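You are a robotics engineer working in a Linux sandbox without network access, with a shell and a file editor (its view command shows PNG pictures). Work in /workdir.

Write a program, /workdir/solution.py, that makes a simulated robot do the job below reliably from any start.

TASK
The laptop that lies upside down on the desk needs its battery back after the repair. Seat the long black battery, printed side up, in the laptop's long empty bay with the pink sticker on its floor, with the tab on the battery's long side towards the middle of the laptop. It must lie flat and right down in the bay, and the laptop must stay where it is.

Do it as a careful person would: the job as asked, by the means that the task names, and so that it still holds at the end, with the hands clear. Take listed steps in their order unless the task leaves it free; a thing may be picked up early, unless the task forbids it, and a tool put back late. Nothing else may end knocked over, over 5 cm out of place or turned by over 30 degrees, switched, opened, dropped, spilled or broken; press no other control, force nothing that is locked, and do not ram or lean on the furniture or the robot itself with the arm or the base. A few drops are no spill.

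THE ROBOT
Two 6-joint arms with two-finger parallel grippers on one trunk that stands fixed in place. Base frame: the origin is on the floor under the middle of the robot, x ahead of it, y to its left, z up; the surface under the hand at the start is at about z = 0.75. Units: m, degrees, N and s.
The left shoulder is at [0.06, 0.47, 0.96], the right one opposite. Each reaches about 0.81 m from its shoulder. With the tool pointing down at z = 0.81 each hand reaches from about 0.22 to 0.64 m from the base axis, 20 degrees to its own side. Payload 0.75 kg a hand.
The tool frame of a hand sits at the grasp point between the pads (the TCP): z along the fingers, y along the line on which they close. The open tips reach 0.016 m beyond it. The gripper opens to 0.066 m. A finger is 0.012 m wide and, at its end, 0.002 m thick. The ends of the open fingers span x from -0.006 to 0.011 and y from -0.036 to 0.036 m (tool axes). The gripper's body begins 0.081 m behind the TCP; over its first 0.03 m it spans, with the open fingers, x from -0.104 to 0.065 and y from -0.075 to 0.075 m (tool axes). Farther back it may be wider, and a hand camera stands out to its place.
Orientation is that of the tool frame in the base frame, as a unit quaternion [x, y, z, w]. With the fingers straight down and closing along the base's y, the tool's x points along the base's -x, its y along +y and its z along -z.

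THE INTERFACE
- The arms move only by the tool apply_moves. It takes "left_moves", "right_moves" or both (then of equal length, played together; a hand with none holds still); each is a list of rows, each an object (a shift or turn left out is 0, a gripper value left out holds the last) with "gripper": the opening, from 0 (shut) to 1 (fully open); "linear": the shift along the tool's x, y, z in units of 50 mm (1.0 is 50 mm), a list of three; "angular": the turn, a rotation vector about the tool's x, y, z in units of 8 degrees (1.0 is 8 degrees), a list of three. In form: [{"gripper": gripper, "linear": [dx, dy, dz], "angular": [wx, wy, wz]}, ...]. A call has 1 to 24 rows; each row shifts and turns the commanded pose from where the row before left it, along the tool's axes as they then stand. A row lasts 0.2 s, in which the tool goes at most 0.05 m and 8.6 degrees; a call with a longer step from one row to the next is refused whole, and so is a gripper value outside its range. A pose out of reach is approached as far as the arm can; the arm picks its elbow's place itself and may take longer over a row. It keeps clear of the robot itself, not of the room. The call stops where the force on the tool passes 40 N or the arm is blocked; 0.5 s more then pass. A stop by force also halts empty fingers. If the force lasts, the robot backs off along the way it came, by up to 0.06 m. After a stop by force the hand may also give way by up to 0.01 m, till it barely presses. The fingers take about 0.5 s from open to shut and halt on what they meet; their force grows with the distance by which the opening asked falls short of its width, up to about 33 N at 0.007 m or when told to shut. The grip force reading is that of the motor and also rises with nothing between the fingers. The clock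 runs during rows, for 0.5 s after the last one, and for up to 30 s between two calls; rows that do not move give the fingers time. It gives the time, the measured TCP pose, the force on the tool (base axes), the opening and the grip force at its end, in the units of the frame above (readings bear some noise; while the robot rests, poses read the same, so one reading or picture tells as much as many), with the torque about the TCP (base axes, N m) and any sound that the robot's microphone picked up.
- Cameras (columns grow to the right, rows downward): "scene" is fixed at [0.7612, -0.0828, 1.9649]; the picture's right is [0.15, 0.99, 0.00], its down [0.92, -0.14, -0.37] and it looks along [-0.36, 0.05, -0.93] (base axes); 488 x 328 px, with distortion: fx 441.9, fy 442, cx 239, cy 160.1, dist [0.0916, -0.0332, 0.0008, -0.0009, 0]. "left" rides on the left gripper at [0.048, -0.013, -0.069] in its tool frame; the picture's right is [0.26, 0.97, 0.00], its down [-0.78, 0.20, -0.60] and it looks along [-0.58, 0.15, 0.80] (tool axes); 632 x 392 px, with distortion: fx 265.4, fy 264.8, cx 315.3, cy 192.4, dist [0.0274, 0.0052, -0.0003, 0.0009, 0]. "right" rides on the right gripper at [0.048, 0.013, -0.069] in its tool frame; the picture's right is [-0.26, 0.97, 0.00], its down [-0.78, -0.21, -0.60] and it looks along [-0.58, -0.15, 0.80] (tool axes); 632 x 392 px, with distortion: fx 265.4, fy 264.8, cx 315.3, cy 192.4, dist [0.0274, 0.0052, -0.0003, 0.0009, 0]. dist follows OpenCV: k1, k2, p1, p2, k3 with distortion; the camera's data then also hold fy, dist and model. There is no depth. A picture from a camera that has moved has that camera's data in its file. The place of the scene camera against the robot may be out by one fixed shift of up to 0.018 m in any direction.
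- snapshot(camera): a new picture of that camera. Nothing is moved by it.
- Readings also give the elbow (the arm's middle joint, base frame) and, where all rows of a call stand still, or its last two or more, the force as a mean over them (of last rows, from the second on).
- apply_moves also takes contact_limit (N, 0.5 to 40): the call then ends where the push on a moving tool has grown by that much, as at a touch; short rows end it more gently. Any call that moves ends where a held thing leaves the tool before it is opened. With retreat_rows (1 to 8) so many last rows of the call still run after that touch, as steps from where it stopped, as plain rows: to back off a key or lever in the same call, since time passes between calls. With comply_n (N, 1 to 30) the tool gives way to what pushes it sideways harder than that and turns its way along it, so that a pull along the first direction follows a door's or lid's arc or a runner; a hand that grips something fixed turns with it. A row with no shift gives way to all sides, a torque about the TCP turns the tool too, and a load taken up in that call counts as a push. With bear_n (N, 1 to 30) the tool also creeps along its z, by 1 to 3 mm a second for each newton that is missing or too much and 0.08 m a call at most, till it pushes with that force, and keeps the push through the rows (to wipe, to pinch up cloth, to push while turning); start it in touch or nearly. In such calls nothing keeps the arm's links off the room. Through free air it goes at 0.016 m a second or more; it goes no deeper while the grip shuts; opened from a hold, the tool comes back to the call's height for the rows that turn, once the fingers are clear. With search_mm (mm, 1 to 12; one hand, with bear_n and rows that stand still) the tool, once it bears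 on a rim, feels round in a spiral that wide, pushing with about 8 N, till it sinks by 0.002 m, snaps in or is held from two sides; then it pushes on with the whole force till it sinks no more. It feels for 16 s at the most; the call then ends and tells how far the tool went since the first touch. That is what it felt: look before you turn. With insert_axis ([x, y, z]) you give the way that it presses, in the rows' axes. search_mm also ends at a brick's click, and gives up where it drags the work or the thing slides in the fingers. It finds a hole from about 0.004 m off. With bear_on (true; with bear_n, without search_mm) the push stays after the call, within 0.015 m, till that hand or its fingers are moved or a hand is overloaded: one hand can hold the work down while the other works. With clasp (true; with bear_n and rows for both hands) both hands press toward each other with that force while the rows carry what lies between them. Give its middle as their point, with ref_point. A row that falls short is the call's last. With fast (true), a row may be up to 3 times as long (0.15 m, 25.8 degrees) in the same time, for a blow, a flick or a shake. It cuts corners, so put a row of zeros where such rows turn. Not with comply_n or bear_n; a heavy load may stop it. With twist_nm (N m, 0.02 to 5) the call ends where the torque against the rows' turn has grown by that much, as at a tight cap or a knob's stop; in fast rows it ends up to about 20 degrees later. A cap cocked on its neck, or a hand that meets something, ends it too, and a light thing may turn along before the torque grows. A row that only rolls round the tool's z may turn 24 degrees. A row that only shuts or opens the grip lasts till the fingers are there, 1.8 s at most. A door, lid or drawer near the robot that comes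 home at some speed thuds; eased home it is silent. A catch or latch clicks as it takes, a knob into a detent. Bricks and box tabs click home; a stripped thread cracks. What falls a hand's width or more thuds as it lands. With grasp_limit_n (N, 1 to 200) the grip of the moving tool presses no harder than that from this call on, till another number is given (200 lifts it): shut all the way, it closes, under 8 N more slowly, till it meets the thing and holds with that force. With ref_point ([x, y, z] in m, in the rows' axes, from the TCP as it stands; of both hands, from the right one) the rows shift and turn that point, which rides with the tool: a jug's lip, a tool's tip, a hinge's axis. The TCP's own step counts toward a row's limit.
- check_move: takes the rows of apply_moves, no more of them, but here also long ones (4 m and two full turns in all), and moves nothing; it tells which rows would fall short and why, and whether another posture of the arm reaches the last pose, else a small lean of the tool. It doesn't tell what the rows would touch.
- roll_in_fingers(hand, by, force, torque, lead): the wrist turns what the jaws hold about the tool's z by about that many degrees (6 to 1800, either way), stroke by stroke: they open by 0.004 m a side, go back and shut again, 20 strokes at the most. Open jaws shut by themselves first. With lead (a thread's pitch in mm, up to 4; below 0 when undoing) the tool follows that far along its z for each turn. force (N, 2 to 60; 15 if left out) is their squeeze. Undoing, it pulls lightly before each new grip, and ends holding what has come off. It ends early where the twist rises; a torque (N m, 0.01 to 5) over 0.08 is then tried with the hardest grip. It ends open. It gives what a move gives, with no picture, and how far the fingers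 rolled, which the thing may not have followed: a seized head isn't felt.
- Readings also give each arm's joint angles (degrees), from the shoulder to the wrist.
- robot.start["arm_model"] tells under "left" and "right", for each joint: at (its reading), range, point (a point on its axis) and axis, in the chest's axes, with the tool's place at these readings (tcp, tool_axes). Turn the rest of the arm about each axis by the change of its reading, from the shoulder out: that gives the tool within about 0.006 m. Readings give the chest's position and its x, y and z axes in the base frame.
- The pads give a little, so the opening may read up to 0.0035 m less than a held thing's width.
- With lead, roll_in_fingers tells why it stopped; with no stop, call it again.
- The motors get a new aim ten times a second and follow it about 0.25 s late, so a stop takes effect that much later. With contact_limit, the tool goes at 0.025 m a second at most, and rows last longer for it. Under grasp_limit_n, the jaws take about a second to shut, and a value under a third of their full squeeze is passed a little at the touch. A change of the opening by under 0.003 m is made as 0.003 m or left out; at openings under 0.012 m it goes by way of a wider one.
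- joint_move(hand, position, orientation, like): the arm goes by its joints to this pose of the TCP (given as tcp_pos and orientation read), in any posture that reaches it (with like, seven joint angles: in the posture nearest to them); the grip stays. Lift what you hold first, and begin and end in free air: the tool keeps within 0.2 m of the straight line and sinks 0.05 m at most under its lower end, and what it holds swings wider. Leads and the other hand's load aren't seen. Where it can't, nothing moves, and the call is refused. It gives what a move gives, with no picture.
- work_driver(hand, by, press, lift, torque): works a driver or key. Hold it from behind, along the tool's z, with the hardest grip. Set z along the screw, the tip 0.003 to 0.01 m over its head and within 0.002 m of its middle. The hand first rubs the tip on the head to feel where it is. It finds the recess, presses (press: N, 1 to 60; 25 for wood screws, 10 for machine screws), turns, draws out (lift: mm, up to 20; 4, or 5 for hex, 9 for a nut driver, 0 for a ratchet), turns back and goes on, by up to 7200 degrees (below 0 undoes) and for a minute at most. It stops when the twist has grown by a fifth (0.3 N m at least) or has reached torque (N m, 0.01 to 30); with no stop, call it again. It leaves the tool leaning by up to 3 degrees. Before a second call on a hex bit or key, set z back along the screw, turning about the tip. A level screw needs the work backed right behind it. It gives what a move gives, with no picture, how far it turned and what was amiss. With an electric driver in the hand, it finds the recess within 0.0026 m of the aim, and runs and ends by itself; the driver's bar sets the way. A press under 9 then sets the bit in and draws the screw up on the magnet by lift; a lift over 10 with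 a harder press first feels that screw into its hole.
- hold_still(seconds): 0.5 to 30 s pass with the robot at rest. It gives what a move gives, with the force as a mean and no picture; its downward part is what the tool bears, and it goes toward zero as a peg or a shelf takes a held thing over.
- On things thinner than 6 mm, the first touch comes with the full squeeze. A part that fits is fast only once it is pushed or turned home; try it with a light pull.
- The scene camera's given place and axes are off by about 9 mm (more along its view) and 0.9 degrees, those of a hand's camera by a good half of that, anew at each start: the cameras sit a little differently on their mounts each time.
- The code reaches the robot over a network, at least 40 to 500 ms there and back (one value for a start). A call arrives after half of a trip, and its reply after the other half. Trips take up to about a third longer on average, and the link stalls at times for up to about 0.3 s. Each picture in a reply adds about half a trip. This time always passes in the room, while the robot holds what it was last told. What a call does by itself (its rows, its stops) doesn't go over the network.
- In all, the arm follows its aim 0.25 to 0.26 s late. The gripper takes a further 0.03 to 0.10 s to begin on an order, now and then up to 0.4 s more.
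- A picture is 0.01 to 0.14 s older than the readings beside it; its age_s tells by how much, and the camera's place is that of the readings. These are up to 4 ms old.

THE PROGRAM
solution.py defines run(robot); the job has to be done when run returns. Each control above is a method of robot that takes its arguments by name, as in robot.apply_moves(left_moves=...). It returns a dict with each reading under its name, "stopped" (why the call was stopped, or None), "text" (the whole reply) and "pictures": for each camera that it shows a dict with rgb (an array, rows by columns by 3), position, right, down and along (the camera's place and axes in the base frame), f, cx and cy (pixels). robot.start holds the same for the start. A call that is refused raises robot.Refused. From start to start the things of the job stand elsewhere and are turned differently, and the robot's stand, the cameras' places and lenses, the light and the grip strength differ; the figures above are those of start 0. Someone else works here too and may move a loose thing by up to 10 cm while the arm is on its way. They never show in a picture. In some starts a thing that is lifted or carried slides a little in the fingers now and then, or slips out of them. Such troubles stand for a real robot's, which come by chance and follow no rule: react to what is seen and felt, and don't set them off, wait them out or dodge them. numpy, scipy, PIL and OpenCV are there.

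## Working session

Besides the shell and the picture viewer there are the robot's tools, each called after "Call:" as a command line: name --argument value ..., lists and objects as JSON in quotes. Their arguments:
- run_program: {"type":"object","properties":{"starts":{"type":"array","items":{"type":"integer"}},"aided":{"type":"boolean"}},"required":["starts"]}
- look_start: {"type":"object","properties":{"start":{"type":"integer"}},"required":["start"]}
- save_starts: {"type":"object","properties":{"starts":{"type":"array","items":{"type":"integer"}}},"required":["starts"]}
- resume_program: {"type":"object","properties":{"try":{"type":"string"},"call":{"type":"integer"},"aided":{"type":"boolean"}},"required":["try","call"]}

Start 0 reads:
time: 0.0
left_tcp_pos: [0.3274, 0.1361, 1.0114]
left_orientation: [0.0, 1.0, 0.004, -0.003]
left_ft_force: [0.0, 0.9, -1.5]
left_moment: [-0.03, 0.04, 0.02]
left_grip_width: 0.0659
left_gripper_force: 0.1
left_joint angles: [51.3, 14.1, 0.0, 80.7, 0.0, 85.8, 51.3]
left_elbow: [0.142, 0.368, 1.2359]
right_tcp_pos: [0.3937, -0.241, 1.0213]
right_orientation: [-0.002, 1.0, -0.003, -0.003]
right_ft_force: [0.4, -0.8, -0.2]
right_moment: [0.0, 0.02, -0.06]
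right_grip_width: 0.0659
right_gripper_force: 0.0
right_joint angles: [34.5, 9.4, 0.0, 85.4, -0.1, 85.7, 34.3]
right_elbow: [0.1491, -0.4092, 1.2459]
chest position: [-0.0, 0.0, 0.96]
chest axes: [[1.0, 0.0, 0.0], [0.0, 1.0, 0.0], [0.0, 0.0, 1.0]]
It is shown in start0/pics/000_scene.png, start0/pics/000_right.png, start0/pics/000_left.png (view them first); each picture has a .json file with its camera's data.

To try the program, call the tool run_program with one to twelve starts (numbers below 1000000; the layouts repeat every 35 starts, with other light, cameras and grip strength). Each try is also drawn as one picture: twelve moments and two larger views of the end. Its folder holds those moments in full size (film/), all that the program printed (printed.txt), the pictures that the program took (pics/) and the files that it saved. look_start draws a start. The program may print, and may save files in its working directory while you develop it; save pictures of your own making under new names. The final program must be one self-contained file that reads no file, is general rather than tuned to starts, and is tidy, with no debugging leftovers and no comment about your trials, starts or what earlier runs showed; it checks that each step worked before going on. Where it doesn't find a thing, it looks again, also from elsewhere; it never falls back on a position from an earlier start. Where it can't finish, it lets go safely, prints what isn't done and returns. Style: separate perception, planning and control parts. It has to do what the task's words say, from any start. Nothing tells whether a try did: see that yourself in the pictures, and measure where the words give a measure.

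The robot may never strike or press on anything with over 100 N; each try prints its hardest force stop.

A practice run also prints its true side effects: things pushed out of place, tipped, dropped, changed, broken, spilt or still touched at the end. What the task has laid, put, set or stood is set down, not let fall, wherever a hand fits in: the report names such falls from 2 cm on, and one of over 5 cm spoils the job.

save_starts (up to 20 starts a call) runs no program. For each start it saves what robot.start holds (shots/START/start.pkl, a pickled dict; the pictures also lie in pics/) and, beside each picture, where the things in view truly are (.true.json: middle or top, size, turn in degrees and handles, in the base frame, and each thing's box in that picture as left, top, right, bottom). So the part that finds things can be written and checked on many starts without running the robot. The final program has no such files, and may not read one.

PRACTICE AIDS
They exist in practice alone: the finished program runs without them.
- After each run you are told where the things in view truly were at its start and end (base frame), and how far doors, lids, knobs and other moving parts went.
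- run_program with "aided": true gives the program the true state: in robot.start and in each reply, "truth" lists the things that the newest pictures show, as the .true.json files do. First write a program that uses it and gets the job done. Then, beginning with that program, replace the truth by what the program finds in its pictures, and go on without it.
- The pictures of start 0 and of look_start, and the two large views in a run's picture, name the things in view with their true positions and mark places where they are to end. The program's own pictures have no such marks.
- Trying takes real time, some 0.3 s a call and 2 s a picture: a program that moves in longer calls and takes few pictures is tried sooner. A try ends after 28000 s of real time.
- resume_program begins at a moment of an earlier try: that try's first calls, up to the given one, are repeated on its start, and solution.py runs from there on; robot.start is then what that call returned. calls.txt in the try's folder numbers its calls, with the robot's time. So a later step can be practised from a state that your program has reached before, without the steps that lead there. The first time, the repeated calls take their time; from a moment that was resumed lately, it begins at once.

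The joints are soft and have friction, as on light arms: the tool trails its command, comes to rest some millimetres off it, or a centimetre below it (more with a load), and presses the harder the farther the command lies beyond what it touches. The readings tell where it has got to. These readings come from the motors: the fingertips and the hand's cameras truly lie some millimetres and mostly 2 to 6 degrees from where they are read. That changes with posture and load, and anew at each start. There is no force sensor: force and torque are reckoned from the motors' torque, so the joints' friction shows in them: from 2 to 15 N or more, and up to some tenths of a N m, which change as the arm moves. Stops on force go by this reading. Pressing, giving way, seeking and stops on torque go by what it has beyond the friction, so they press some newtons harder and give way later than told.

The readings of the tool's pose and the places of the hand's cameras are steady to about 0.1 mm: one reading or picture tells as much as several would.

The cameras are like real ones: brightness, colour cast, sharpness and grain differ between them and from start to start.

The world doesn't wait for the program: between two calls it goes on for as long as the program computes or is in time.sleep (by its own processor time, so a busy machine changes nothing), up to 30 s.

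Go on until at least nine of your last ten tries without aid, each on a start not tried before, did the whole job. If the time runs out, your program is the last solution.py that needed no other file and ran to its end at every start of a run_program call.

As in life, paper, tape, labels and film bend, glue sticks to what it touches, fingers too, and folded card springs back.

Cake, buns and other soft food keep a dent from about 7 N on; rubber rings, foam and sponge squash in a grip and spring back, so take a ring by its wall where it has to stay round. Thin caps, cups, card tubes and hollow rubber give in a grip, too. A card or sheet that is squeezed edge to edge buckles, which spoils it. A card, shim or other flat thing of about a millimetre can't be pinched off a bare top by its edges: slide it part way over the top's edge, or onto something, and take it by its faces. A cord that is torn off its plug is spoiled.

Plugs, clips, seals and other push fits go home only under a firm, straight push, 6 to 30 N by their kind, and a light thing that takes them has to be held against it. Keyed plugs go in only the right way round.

```bash
cd /workdir; ls -laR . | head -50; cat start0/pics/*.json; nproc; free -g; python3 -c "import cv2, numpy, scipy; print(cv2.__version__, numpy.__version__, scipy.__version__)"
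```

```text
.:
total 16
drwxr-xr-x  4 agent agent 4096 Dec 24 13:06 .
drwxr-xr-x 22 root  root  4096 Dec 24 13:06 ..
drwxr-xr-x  2 agent agent 4096 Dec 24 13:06 pics
drwxr-xr-x  3 agent agent 4096 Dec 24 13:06 start0

./pics:
total 8
drwxr-xr-x 2 agent agent 4096 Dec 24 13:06 .
drwxr-xr-x 4 agent agent 4096 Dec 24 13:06 ..

./start0:
total 12
drwxr-xr-x 3 agent agent 4096 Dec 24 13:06 .
drwxr-xr-x 4 agent agent 4096 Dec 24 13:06 ..
drwxr-xr-x 2 agent agent 4096 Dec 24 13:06 pics

./start0/pics:
total 960
drwxr-xr-x 2 agent agent   4096 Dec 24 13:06 .
drwxr-xr-x 3 agent agent   4096 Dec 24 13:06 ..
-rw-r--r-- 1 agent agent    274 Jan  1  1970 000_left.json
-rw-r--r-- 1 agent agent 341130 Jan  1  1970 000_left.png
-rw-r--r-- 1 agent agent    278 Jan  1  1970 000_right.json
-rw-r--r-- 1 agent agent 397129 Jan  1  1970 000_right.png
-rw-r--r-- 1 agent agent    275 Jan  1  1970 000_scene.json
-rw-r--r-- 1 agent agent 219334 Jan  1  1970 000_scene.png
{"position": [0.2806, 0.1224, 1.0805], "right": [-0.2548, 0.967, 0.0099], "down": [0.7784, 0.199, 0.5953], "along": [0.5736, 0.1594, -0.8035], "f": 265.4, "cx": 315.3, "cy": 192.4, "fy": 264.8, "dist": [0.0274, 0.0052, -0.0003, 0.0009, 0], "model": "radial", "age_s": 0.031}{"position": [0.348, -0.2281, 1.0915], "right": [0.2543, 0.9671, -0.0084], "down": [0.7794, -0.1998, 0.5938], "along": [0.5726, -0.1575, -0.8045], "f": 265.4, "cx": 315.3, "cy": 192.4, "fy": 264.8, "dist": [0.0274, 0.0052, -0.0003, 0.0009, 0], "model": "radial", "age_s": 0.025}{"position": [0.7612, -0.0828, 1.9649], "right": [0.1457, 0.9893, 0.0], "down": [0.9201, -0.1355, -0.3675], "along": [-0.3636, 0.0535, -0.93], "f": 441.9, "cx": 239.0, "cy": 160.1, "fy": 442.0, "dist": [0.0916, -0.0332, 0.0008, -0.0009, 0], "model": "radial", "age_s": 0.029}2
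               total        used        free      shared  buff/cache   available
Mem:               3           0           3           0           0           3
Swap:              0           0           0
4.12.0 2.3.5 1.16.1
```

View /workdir/start0/pics/000_scene.png

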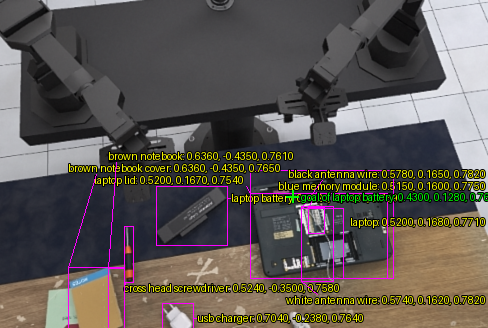

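View /workdir/start0/pics/000_right.png

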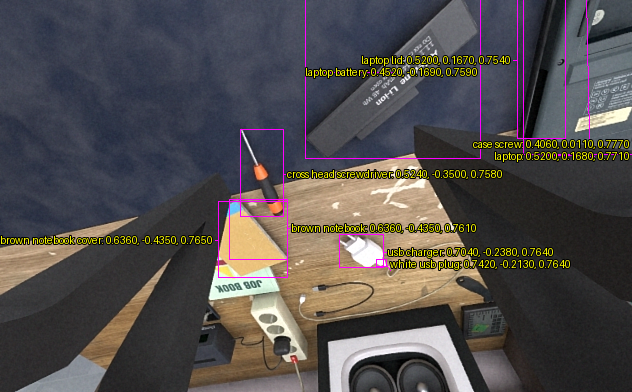

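View /workdir/start0/pics/000_left.png

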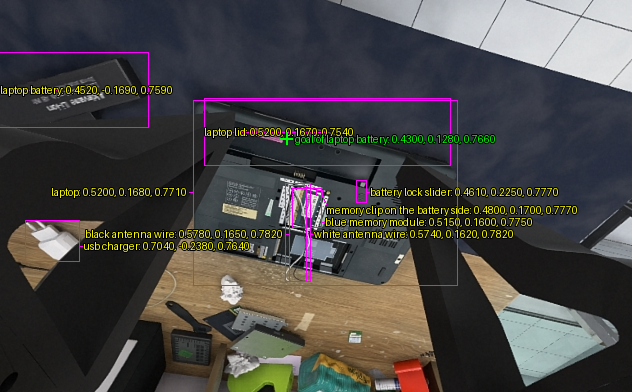

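Call:
save_starts --starts '[0,1,2,3,4,5,6,7,8,9,10,11,12,13,14,15,16,17,18,19]'

```text
shots/0: start.pkl, pics/000_scene.true.json, pics/000_right.true.json, pics/000_left.true.json
shots/1: start.pkl, pics/000_scene.true.json, pics/000_right.true.json, pics/000_left.true.json
shots/2: start.pkl, pics/000_scene.true.json, pics/000_right.true.json, pics/000_left.true.json
shots/3: start.pkl, pics/000_scene.true.json, pics/000_right.true.json, pics/000_left.true.json
shots/4: start.pkl, pics/000_scene.true.json, pics/000_right.true.json, pics/000_left.true.json
shots/5: start.pkl, pics/000_scene.true.json, pics/000_right.true.json, pics/000_left.true.json
shots/6: start.pkl, pics/000_scene.true.json, pics/000_right.true.json, pics/000_left.true.json
shots/7: start.pkl, pics/000_scene.true.json, pics/000_right.true.json, pics/000_left.true.json
shots/8: start.pkl, pics/000_scene.true.json, pics/000_right.true.json, pics/000_left.true.json
shots/9: start.pkl, pics/000_scene.true.json, pics/000_right.true.json, pics/000_left.true.json
shots/10: start.pkl, pics/000_scene.true.json, pics/000_right.true.json, pics/000_left.true.json
shots/11: start.pkl, pics/000_scene.true.json, pics/000_right.true.json, pics/000_left.true.json
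shots/12: start.pkl, pics/000_scene.true.json, pics/000_right.true.json, pics/000_left.true.json
shots/13: start.pkl, pics/000_scene.true.json, pics/000_right.true.json, pics/000_left.true.json
shots/14: start.pkl, pics/000_scene.true.json, pics/000_right.true.json, pics/000_left.true.json
shots/15: start.pkl, pics/000_scene.true.json, pics/000_right.true.json, pics/000_left.true.json
shots/16: start.pkl, pics/000_scene.true.json, pics/000_right.true.json, pics/000_left.true.json
shots/17: start.pkl, pics/000_scene.true.json, pics/000_right.true.json, pics/000_left.true.json
shots/18: start.pkl, pics/000_scene.true.json, pics/000_right.true.json, pics/000_left.true.json
shots/19: start.pkl, pics/000_scene.true.json, pics/000_right.true.json, pics/000_left.true.json
```

Call:
save_starts --starts '[20,21,22,23,24,25,26,27,28,29,30,31,32,33,34]'

```text
shots/20: start.pkl, pics/000_scene.true.json, pics/000_right.true.json, pics/000_left.true.json
shots/21: start.pkl, pics/000_scene.true.json, pics/000_right.true.json, pics/000_left.true.json
shots/22: start.pkl, pics/000_scene.true.json, pics/000_right.true.json, pics/000_left.true.json
shots/23: start.pkl, pics/000_scene.true.json, pics/000_right.true.json, pics/000_left.true.json
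shots/24: start.pkl, pics/000_scene.true.json, pics/000_right.true.json, pics/000_left.true.json
shots/25: start.pkl, pics/000_scene.true.json, pics/000_right.true.json, pics/000_left.true.json
shots/26: start.pkl, pics/000_scene.true.json, pics/000_right.true.json, pics/000_left.true.json
shots/27: start.pkl, pics/000_scene.true.json, pics/000_right.true.json, pics/000_left.true.json
shots/28: start.pkl, pics/000_scene.true.json, pics/000_right.true.json, pics/000_left.true.json
shots/29: start.pkl, pics/000_scene.true.json, pics/000_right.true.json, pics/000_left.true.json
shots/30: start.pkl, pics/000_scene.true.json, pics/000_right.true.json, pics/000_left.true.json
shots/31: start.pkl, pics/000_scene.true.json, pics/000_right.true.json, pics/000_left.true.json
shots/32: start.pkl, pics/000_scene.true.json, pics/000_right.true.json, pics/000_left.true.json
shots/33: start.pkl, pics/000_scene.true.json, pics/000_right.true.json, pics/000_left.true.json
shots/34: start.pkl, pics/000_scene.true.json, pics/000_right.true.json, pics/000_left.true.json
```

```bash
cd /workdir; ls shots/0 shots/0/pics; cat shots/0/pics/000_scene.true.json; echo; python3 -c "
import pickle
d=pickle.load(open('shots/0/start.pkl','rb'))
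for k,v in d.items():
    if k=='pictures':
        for c,p in v.items(): print(c,{a:(b if a!='rgb' else b.shape) for a,b in p.items()})
    else: print(k,':',v)
"
```

```text
shots/0:
pics
start.pkl

shots/0/pics:
000_left.json
000_left.png
000_left.true.json
000_right.json
000_right.png
000_right.true.json
000_scene.json
000_scene.png
000_scene.true.json
{"time_s": 0.0, "things": [{"name": "laptop battery", "centre": [0.452, -0.169, 0.759], "size": [0.209, 0.056, 0.018], "yaw": -61.0, "tilt": 0, "foot_top_z": [0.75, 0.768], "box": [156, 186, 227, 245]}, {"name": "battery bay", "top": [0.43, 0.128, 0.766], "size": [0.212, 0.047], "yaw": -90.0}, {"name": "case screw", "centre": [0.406, 0.011, 0.777], "size": [0.005, 0.005, 0.006], "yaw": -90.0, "tilt": 0, "foot_top_z": [0.773, 0.78]}, {"name": "memory clip on the battery side", "centre": [0.48, 0.17, 0.777], "moves": "slides", "axis": [-1.0, 0.0, 0.0], "now": 0.0, "shut_open": [0.0, 0.004]}, {"name": "battery lock slider", "centre": [0.461, 0.225, 0.777], "moves": "slides", "axis": [1.0, 0.0, 0.0], "now": 0.0, "shut_open": [0.0, 0.006]}, {"name": "blue memory module", "centre": [0.515, 0.16, 0.775], "size": [0.03, 0.068, 0.003], "yaw": -90.0, "tilt": 0, "foot_top_z": [0.773, 0.776], "box": [308, 207, 324, 233]}, {"name": "laptop", "centre": [0.52, 0.168, 0.771], "size": [0.34, 0.245, 0.024], "yaw": -90.0, "tilt": 0, "foot_top_z": [0.759, 0.784], "box": [250, 170, 393, 278]}, {"name": "cross head screwdriver", "centre": [0.524, -0.35, 0.758], "size": [0.02, 0.018, 0.147], "yaw": -90.0, "tilt": 90, "foot_top_z": [0.749, 0.768], "box": [124, 226, 133, 282]}, {"name": "laptop lid", "centre": [0.52, 0.167, 0.754], "handles": [[0.643, 0.168, 0.755]], "moves": "turns", "axis": [0.0, 1.0, 0.0], "pivot": [0.398, 0.168, 0.76], "now":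 -0.0, "shut_open": [0.0, 130.0], "box": [250, 193, 387, 278]}, {"name": "white antenna wire", "centre": [0.574, 0.162, 0.782], "corners": [[0.678, 0.167, 0.78], [0.678, 0.167, 0.78], [0.474, 0.128, 0.782], [0.474, 0.128, 0.782]], "top_z": 0.783, "box": [301, 206, 333, 281]}, {"name": "black antenna wire", "centre": [0.578, 0.165, 0.782], "corners": [[0.667, 0.179, 0.78], [0.671, 0.196, 0.778], [0.478, 0.127, 0.782], [0.478, 0.127, 0.782]], "top_z": 0.783, "box": [301, 208, 343, 278]}, {"name": "brown notebook cover", "centre": [0.636, -0.435, 0.765], "handles": [[0.646, -0.484, 0.765]], "moves": "turns", "axis": [-0.98, -0.21, 0.0], "pivot": [0.626, -0.386, 0.764], "now": -0.0, "shut_open": [0.0, 180.0], "box": [68, 267, 124, 332]}, {"name": "brown notebook", "centre": [0.636, -0.435, 0.761], "size": [0.1, 0.15, 0.007], "yaw": -78.0, "tilt": 0, "foot_top_z": [0.757, 0.764], "box": [108, 268, 124, 331]}, {"name": "usb charger", "centre": [0.704, -0.238, 0.764], "size": [0.042, 0.028, 0.081], "yaw": 124.0, "tilt": 90, "foot_top_z": [0.75, 0.778], "box": [162, 303, 193, 330]}, {"name": "white usb plug", "centre": [0.742, -0.213, 0.764], "size": [0.013, 0.007, 0.031], "yaw": 124.0, "tilt": 90, "foot_top_z": [0.76, 0.767]}]}
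stopped : None
text : time: 0.0
left_tcp_pos: [0.3274, 0.1361, 1.0114]
left_orientation: [0.0, 1.0, 0.004, -0.003]
left_ft_force: [0.0, 0.9, -1.5]
left_moment: [-0.03, 0.04, 0.02]
left_grip_width: 0.0659
left_gripper_force: 0.1
left_joint angles: [51.3, 14.1, 0.0, 80.7, 0.0, 85.8, 51.3]
left_elbow: [0.142, 0.368, 1.2359]
right_tcp_pos: [0.3937, -0.241, 1.0213]
right_orientation: [-0.002, 1.0, -0.003, -0.003]
right_ft_force: [0.4, -0.8, -0.2]
right_moment: [0.0, 0.02, -0.06]
right_grip_width: 0.0659
right_gripper_force: 0.0
right_joint angles: [34.5, 9.4, 0.0, 85.4, -0.1, 85.7, 34.3]
right_elbow: [0.1491, -0.4092, 1.2459]
chest position: [-0.0, 0.0, 0.96]
chest axes: [[1.0, 0.0, 0.0], [0.0, 1.0, 0.0], [0.0, 0.0, 1.0]]
time : 0.0
left_tcp_pos : [0.3274, 0.1361, 1.0114]
left_orientation : [0.0, 1.0, 0.004, -0.003]
left_ft_force : [0.0, 0.9, -1.5]
left_moment : [-0.03, 0.04, 0.02]
left_grip_width : 0.0659
left_gripper_force : 0.1
left_joint angles : [51.3, 14.1, 0.0, 80.7, 0.0, 85.8, 51.3]
left_elbow : [0.142, 0.368, 1.2359]
right_tcp_pos : [0.3937, -0.241, 1.0213]
right_orientation : [-0.002, 1.0, -0.003, -0.003]
right_ft_force : [0.4, -0.8, -0.2]
right_moment : [0.0, 0.02, -0.06]
right_grip_width : 0.0659
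right_gripper_force : 0.0
right_joint angles : [34.5, 9.4, 0.0, 85.4, -0.1, 85.7, 34.3]
right_elbow : [0.1491, -0.4092, 1.2459]
chest position : [-0.0, 0.0, 0.96]
chest axes : [[1.0, 0.0, 0.0], [0.0, 1.0, 0.0], [0.0, 0.0, 1.0]]
scene {'position': array([ 0.7612, -0.0828,  1.9649]), 'right': array([0.1457, 0.9893, 0.    ]), 'down': array([ 0.9201, -0.1355, -0.3675]), 'along': array([-0.3636,  0.0535, -0.93  ]), 'f': 441.9, 'cx': 239.0, 'cy': 160.1, 'fy': 442.0, 'dist': array([ 0.0916, -0.0332,  0.0008, -0.0009,  0.    ]), 'model': 'radial', 'age_s': 0.029, 'rgb': (328, 488, 3)}
right {'position': array([ 0.348 , -0.2281,  1.0915]), 'right': array([ 0.2543,  0.9671, -0.0084]), 'down': array([ 0.7794, -0.1998,  0.5938]), 'along': array([ 0.5726, -0.1575, -0.8045]), 'f': 265.4, 'cx': 315.3, 'cy': 192.4, 'fy': 264.8, 'dist': array([ 0.0274,  0.0052, -0.0003,  0.0009,  0.    ]), 'model': 'radial', 'age_s': 0.025, 'rgb': (392, 632, 3)}
left {'position': array([0.2806, 0.1224, 1.0805]), 'right': array([-0.2548,  0.967 ,  0.0099]), 'down': array([0.7784, 0.199 , 0.5953]), 'along': array([ 0.5736,  0.1594, -0.8035]), 'f': 265.4, 'cx': 315.3, 'cy': 192.4, 'fy': 264.8, 'dist': array([ 0.0274,  0.0052, -0.0003,  0.0009,  0.    ]), 'model': 'radial', 'age_s': 0.031, 'rgb': (392, 632, 3)}
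arm_model : {'left': {'at': [51.34, 14.14, 0.0, 80.66, -0.05, 85.85, 51.27], 'range': [[-175.0, 175.0], [-104.0, 70.0], [0.0, 0.0], [2.0, 178.0], [-175.0, 175.0], [-105.0, 126.0], [-175.0, 175.0]], 'point': [[0.06, 0.47, -0.048], [0.06, 0.47, 0.0], [0.06, 0.47, 0.0], [0.1419, 0.3677, 0.2764], [0.2664, 0.212, 0.2596], [0.3286, 0.1342, 0.2512], [0.3279, 0.1352, 0.1465]], 'axis': [[0.0, 0.0, -1.0], [0.7809, 0.6247, 0.0], [0.0, 0.0, 0.0], [0.7809, 0.6247, 0.0], [-0.6225, 0.7782, 0.0838], [0.7809, 0.6246, 0.0008], [0.0065, -0.0094, 0.9999]], 'slides': [False, False, False, False, False, False, False], 'tcp': [0.3274, 0.1361, 0.0515], 'tool_axes': [[-1.0, 0.0006, 0.0057], [0.0006, 1.0, 0.0094], [-0.0057, 0.0094, -0.9999]]}, 'right': {'at': [34.5, 9.39, 0.0, 85.45, -0.08, 85.73, 34.31], 'range': [[-175.0, 175.0], [-104.0, 70.0], [0.0, 0.0], [2.0, 178.0], [-175.0, 175.0], [-105.0, 126.0], [-175.0, 175.0]], 'point': [[0.06, -0.47, -0.0481], [0.06, -0.47, 0.0], [0.06, -0.47, 0.0], [0.1487, -0.409, 0.2863], [0.313, -0.2961, 0.2694], [0.3951, -0.2397, 0.261], [0.3943, -0.2404, 0.1562]], 'axis': [[0.0, 0.0, 1.0], [-0.5664, 0.8241, 0.0], [0.0, 0.0, 0.0], [-0.5664, 0.8241, 0.0], [0.8212, 0.5644, -0.0843], [-0.5665, 0.824, -0.0013], [-0.0074, -0.0067, -1.0]], 'slides': [False, False, False, False, False, False, False], 'tcp': [0.3937, -0.241, 0.0612], 'tool_axes': [[-1.0, -0.0026, 0.0067], [-0.0027, 1.0, -0.0067], [-0.0066, -0.0067, -1.0]]}}
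```

```bash
cd /workdir; mkdir -p work; cat > work/ov.py <<'E'
import json,pickle,cv2,numpy as np
for s in range(35):
    t={}
    for c in ['scene','left','right']:
        for x in json.load(open(f'shots/{s}/pics/000_{c}.true.json'))['things']: t[x['name']]=x
    d=pickle.load(open(f'shots/{s}/start.pkl','rb'))
    b=t.get('laptop battery');y=t.get('battery bay');l=t.get('laptop');k=t.get('battery lock slider')
    print(s,'bat',b['centre'],b['size'],b['yaw'],b['tilt'],'| bay',y and (y['top'],y['size'],y['yaw']),'| lap',l['centre'],l['size'],l['yaw'],'|',k and k['now'], d['scene']['position'], d['scene']['rgb'].shape, d['left']['rgb'].shape,d['left']['f'])
for k in range(3):
    ims=[cv2.resize(cv2.imread(f'shots/{s}/pics/000_scene.png'),(488,328)) for s in range(k*12,min(35,k*12+12))]
    for i,im in enumerate(ims): cv2.putText(im,str(k*12+i),(5,20),0,0.7,(0,0,255),2)
    while len(ims)<12: ims.append(ims[0]*0)
    cv2.imwrite(f'work/sc{k}.png',np.vstack([np.hstack(ims[i*3:i*3+3]) for i in range(4)]))
E
python3 work/ov.py
```

```text
Traceback (most recent call last):
  File "/workdir/work/ov.py", line 8, in <module>
    print(s,'bat',b['centre'],b['size'],b['yaw'],b['tilt'],'| bay',y and (y['top'],y['size'],y['yaw']),'| lap',l['centre'],l['size'],l['yaw'],'|',k and k['now'], d['scene']['position'], d['scene']['rgb'].shape, d['left']['rgb'].shape,d['left']['f'])
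                                                                                                                                                                  ~^^^^^^^^^
KeyError: 'scene'
```

```bash
cd /workdir; sed -i "s/d\['scene'\]/d['pictures']['scene']/g; s/d\['left'\]/d['pictures']['left']/g" work/ov.py; python3 work/ov.py
```

```text
0 bat [0.452, -0.169, 0.759] [0.209, 0.056, 0.018] -61.0 0 | bay ([0.43, 0.128, 0.766], [0.212, 0.047], -90.0) | lap [0.52, 0.168, 0.771] [0.34, 0.245, 0.024] -90.0 | 0.0 [ 0.7612 -0.0828  1.9649] (328, 488, 3) (392, 632, 3) 265.4
1 bat [0.462, -0.143, 0.759] [0.209, 0.056, 0.018] -124.0 0 | bay ([0.38, 0.127, 0.766], [0.212, 0.047], -90.0) | lap [0.47, 0.167, 0.771] [0.34, 0.245, 0.024] -90.0 | 0.0 [ 0.6211 -0.0284  1.6471] (328, 488, 3) (392, 632, 3) 265.4
2 bat [0.433, -0.12, 0.759] [0.209, 0.056, 0.018] 23.0 0 | bay ([0.48, 0.127, 0.766], [0.212, 0.047], -90.0) | lap [0.57, 0.167, 0.771] [0.34, 0.245, 0.024] -90.0 | 0.0 [0.6352 0.0454 1.6128] (328, 488, 3) (392, 632, 3) 265.4
3 bat [0.45, -0.111, 0.759] [0.209, 0.056, 0.018] 10.0 0 | bay ([0.38, 0.178, 0.766], [0.212, 0.047], -90.0) | lap [0.47, 0.218, 0.771] [0.34, 0.245, 0.024] -90.0 | 0.0 [0.5239 0.0923 1.6709] (328, 488, 3) (392, 632, 3) 265.4
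4 bat [0.426, -0.109, 0.759] [0.209, 0.056, 0.018] 156.0 0 | bay ([0.48, 0.127, 0.766], [0.212, 0.047], -90.0) | lap [0.57, 0.167, 0.771] [0.34, 0.245, 0.024] -90.0 | 0.0 [0.4012 0.1238 1.6548] (328, 488, 3) (392, 632, 3) 265.4
5 bat [0.514, -0.211, 0.759] [0.209, 0.056, 0.018] -94.0 0 | bay ([0.48, 0.127, 0.766], [0.212, 0.047], -90.0) | lap [0.57, 0.167, 0.771] [0.34, 0.245, 0.024] -90.0 | 0.0 [ 0.4445 -0.0249  1.7015] (328, 488, 3) (392, 632, 3) 265.4
6 bat [0.43, -0.173, 0.759] [0.209, 0.056, 0.018] -69.0 0 | bay ([0.38, 0.077, 0.766], [0.212, 0.047], -90.0) | lap [0.47, 0.117, 0.771] [0.34, 0.245, 0.024] -90.0 | 0.0 [0.4868 0.2807 1.9676] (328, 488, 3) (392, 632, 3) 265.4
7 bat [0.478, -0.198, 0.759] [0.209, 0.056, 0.018] 31.0 0 | bay ([0.43, 0.127, 0.766], [0.212, 0.047], -90.0) | lap [0.52, 0.167, 0.771] [0.34, 0.245, 0.024] -90.0 | 0.0 [0.602  0.0092 1.6764] (328, 488, 3) (392, 632, 3) 265.4
8 bat [0.577, -0.166, 0.759] [0.209, 0.056, 0.018] -174.0 0 | bay ([0.48, 0.077, 0.766], [0.212, 0.047], -90.0) | lap [0.57, 0.117, 0.771] [0.34, 0.245, 0.024] -90.0 | 0.0 [0.6822 0.1753 1.6255] (328, 488, 3) (392, 632, 3) 265.4
9 bat [0.482, -0.15, 0.759] [0.209, 0.056, 0.018] -75.0 0 | bay ([0.38, 0.127, 0.766], [0.212, 0.047], -90.0) | lap [0.47, 0.167, 0.771] [0.34, 0.245, 0.024] -90.0 | 0.0 [0.5695 0.0632 1.6636] (328, 488, 3) (392, 632, 3) 265.4
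10 bat [0.42, -0.106, 0.759] [0.209, 0.056, 0.018] 163.0 0 | bay ([0.43, 0.177, 0.766], [0.212, 0.047], -90.0) | lap [0.52, 0.217, 0.771] [0.34, 0.245, 0.024] -90.0 | 0.0 [0.5978 0.0922 1.6317] (328, 488, 3) (392, 632, 3) 265.4
11 bat [0.575, -0.114, 0.759] [0.209, 0.056, 0.018] 33.0 0 | bay ([0.48, 0.177, 0.766], [0.212, 0.047], -90.0) | lap [0.57, 0.217, 0.771] [0.34, 0.245, 0.024] -90.0 | 0.0 [ 0.4322 -0.0568  1.7048] (328, 488, 3) (392, 632, 3) 265.4
12 bat [0.539, -0.248, 0.759] [0.209, 0.056, 0.018] -112.0 0 | bay ([0.48, 0.077, 0.766], [0.212, 0.047], -90.0) | lap [0.57, 0.117, 0.771] [0.34, 0.245, 0.024] -90.0 | 0.0 [0.3778 0.0049 1.7049] (328, 488, 3) (392, 632, 3) 265.4
13 bat [0.44, -0.127, 0.759] [0.209, 0.056, 0.018] -164.0 0 | bay ([0.43, 0.127, 0.766], [0.212, 0.047], -90.0) | lap [0.52, 0.167, 0.771] [0.34, 0.245, 0.024] -90.0 | 0.0 [0.6427 0.0465 1.6132] (328, 488, 3) (392, 632, 3) 265.4
14 bat [0.579, -0.269, 0.759] [0.209, 0.056, 0.018] -151.0 0 | bay ([0.48, 0.078, 0.766], [0.212, 0.047], -90.0) | lap [0.57, 0.118, 0.771] [0.34, 0.245, 0.024] -90.0 | 0.0 [ 0.4988 -0.1301  1.7267] (328, 488, 3) (392, 632, 3) 265.4
15 bat [0.371, -0.169, 0.759] [0.209, 0.056, 0.018] 74.0 0 | bay ([0.48, 0.127, 0.766], [0.212, 0.047], -90.0) | lap [0.57, 0.167, 0.771] [0.34, 0.245, 0.024] -90.0 | 0.0 [ 0.103  -0.168   1.6365] (328, 488, 3) (392, 632, 3) 265.4
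16 bat [0.401, -0.174, 0.759] [0.209, 0.056, 0.018] -107.0 0 | bay ([0.43, 0.128, 0.766], [0.212, 0.047], -90.0) | lap [0.52, 0.168, 0.771] [0.34, 0.245, 0.024] -90.0 | 0.0 [ 0.3995 -0.2813  1.6367] (328, 488, 3) (392, 632, 3) 265.4
17 bat [0.372, -0.112, 0.759] [0.209, 0.056, 0.018] -35.0 0 | bay ([0.43, 0.127, 0.766], [0.212, 0.047], -90.0) | lap [0.52, 0.167, 0.771] [0.34, 0.245, 0.024] -90.0 | 0.0 [0.8352 0.3632 1.3014] (328, 488, 3) (392, 632, 3) 265.4
18 bat [0.291, -0.058, 0.759] [0.209, 0.056, 0.018] 42.0 0 | bay ([0.38, 0.178, 0.766], [0.212, 0.047], -90.0) | lap [0.47, 0.218, 0.771] [0.34, 0.245, 0.024] -90.0 | 0.0 [0.1474 0.2277 1.639 ] (328, 488, 3) (392, 632, 3) 265.4
19 bat [0.361, -0.252, 0.759] [0.209, 0.056, 0.018] 127.0 0 | bay ([0.43, 0.078, 0.766], [0.212, 0.047], -90.0) | lap [0.52, 0.118, 0.771] [0.34, 0.245, 0.024] -90.0 | 0.0 [0.248  0.0029 1.6917] (328, 488, 3) (392, 632, 3) 265.4
20 bat [0.574, -0.207, 0.759] [0.209, 0.056, 0.018] -165.0 0 | bay ([0.48, 0.078, 0.766], [0.212, 0.047], -90.0) | lap [0.57, 0.118, 0.771] [0.34, 0.245, 0.024] -90.0 | 0.0 [ 0.3063 -0.4027  1.8305] (328, 488, 3) (392, 632, 3) 265.4
21 bat [0.412, -0.127, 0.759] [0.209, 0.056, 0.018] 167.0 0 | bay ([0.48, 0.078, 0.766], [0.212, 0.047], -90.0) | lap [0.57, 0.118, 0.771] [0.34, 0.245, 0.024] -90.0 | 0.0 [ 0.6258 -0.0669  1.5852] (328, 488, 3) (392, 632, 3) 265.4
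22 bat [0.379, -0.142, 0.759] [0.209, 0.056, 0.018] 1.0 0 | bay ([0.43, 0.128, 0.766], [0.212, 0.047], -90.0) | lap [0.52, 0.168, 0.771] [0.34, 0.245, 0.024] -90.0 | 0.0 [0.3807 0.0479 1.6563] (328, 488, 3) (392, 632, 3) 265.4
23 bat [0.372, -0.159, 0.759] [0.209, 0.056, 0.018] 79.0 0 | bay ([0.43, 0.178, 0.766], [0.212, 0.047], -90.0) | lap [0.52, 0.218, 0.771] [0.34, 0.245, 0.024] -90.0 | 0.0 [ 0.0443 -0.0626  1.6473] (328, 488, 3) (392, 632, 3) 265.4
24 bat [0.416, -0.277, 0.759] [0.209, 0.056, 0.018] 24.0 0 | bay ([0.43, 0.077, 0.766], [0.212, 0.047], -90.0) | lap [0.52, 0.117, 0.771] [0.34, 0.245, 0.024] -90.0 | 0.0 [0.5654 0.0544 1.6583] (328, 488, 3) (392, 632, 3) 265.4
25 bat [0.387, -0.14, 0.759] [0.209, 0.056, 0.018] 120.0 0 | bay ([0.38, 0.177, 0.766], [0.212, 0.047], -90.0) | lap [0.47, 0.217, 0.771] [0.34, 0.245, 0.024] -90.0 | 0.0 [-0.0054 -0.013   1.6354] (328, 488, 3) (392, 632, 3) 265.4
26 bat [0.393, -0.21, 0.759] [0.209, 0.056, 0.018] 131.0 0 | bay ([0.43, 0.077, 0.766], [0.212, 0.047], -90.0) | lap [0.52, 0.117, 0.771] [0.34, 0.245, 0.024] -90.0 | 0.0 [0.4788 0.1771 1.6268] (328, 488, 3) (392, 632, 3) 265.4
27 bat [0.518, -0.194, 0.759] [0.209, 0.056, 0.018] 43.0 0 | bay ([0.43, 0.127, 0.766], [0.212, 0.047], -90.0) | lap [0.52, 0.167, 0.771] [0.34, 0.245, 0.024] -90.0 | 0.0 [ 0.8335 -0.0596  1.9842] (328, 488, 3) (392, 632, 3) 265.4
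28 bat [0.509, -0.175, 0.759] [0.209, 0.056, 0.018] 131.0 0 | bay ([0.43, 0.178, 0.766], [0.212, 0.047], -90.0) | lap [0.52, 0.218, 0.771] [0.34, 0.245, 0.024] -90.0 | 0.0 [ 0.3233 -0.0806  1.7227] (328, 488, 3) (392, 632, 3) 265.4
29 bat [0.274, -0.122, 0.759] [0.209, 0.056, 0.018] 96.0 0 | bay ([0.38, 0.128, 0.766], [0.212, 0.047], -90.0) | lap [0.47, 0.168, 0.771] [0.34, 0.245, 0.024] -90.0 | 0.0 [0.1558 0.0373 1.6598] (328, 488, 3) (392, 632, 3) 265.4
30 bat [0.343, -0.056, 0.759] [0.209, 0.056, 0.018] -93.0 0 | bay ([0.43, 0.128, 0.766], [0.212, 0.047], -90.0) | lap [0.52, 0.168, 0.771] [0.34, 0.245, 0.024] -90.0 | 0.0 [0.4729 0.1049 1.6032] (328, 488, 3) (392, 632, 3) 265.4
31 bat [0.531, -0.198, 0.759] [0.209, 0.056, 0.018] -82.0 0 | bay ([0.48, 0.077, 0.766], [0.212, 0.047], -90.0) | lap [0.57, 0.117, 0.771] [0.34, 0.245, 0.024] -90.0 | 0.0 [ 0.5065 -0.2922  1.6423] (328, 488, 3) (392, 632, 3) 265.4
32 bat [0.42, -0.183, 0.759] [0.209, 0.056, 0.018] -163.0 0 | bay ([0.48, 0.127, 0.766], [0.212, 0.047], -90.0) | lap [0.57, 0.167, 0.771] [0.34, 0.245, 0.024] -90.0 | 0.0 [ 0.4938 -0.0271  1.6707] (328, 488, 3) (392, 632, 3) 265.4
33 bat [0.524, -0.165, 0.759] [0.209, 0.056, 0.018] 47.0 0 | bay ([0.48, 0.077, 0.766], [0.212, 0.047], -90.0) | lap [0.57, 0.117, 0.771] [0.34, 0.245, 0.024] -90.0 | 0.0 [ 0.1337 -0.1142  1.6198] (328, 488, 3) (392, 632, 3) 265.4
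34 bat [0.271, -0.05, 0.759] [0.209, 0.056, 0.018] 108.0 0 | bay ([0.38, 0.128, 0.766], [0.212, 0.047], -90.0) | lap [0.47, 0.168, 0.771] [0.34, 0.245, 0.024] -90.0 | 0.0 [-0.037   0.0931  1.6168] (328, 488, 3) (392, 632, 3) 265.4
```

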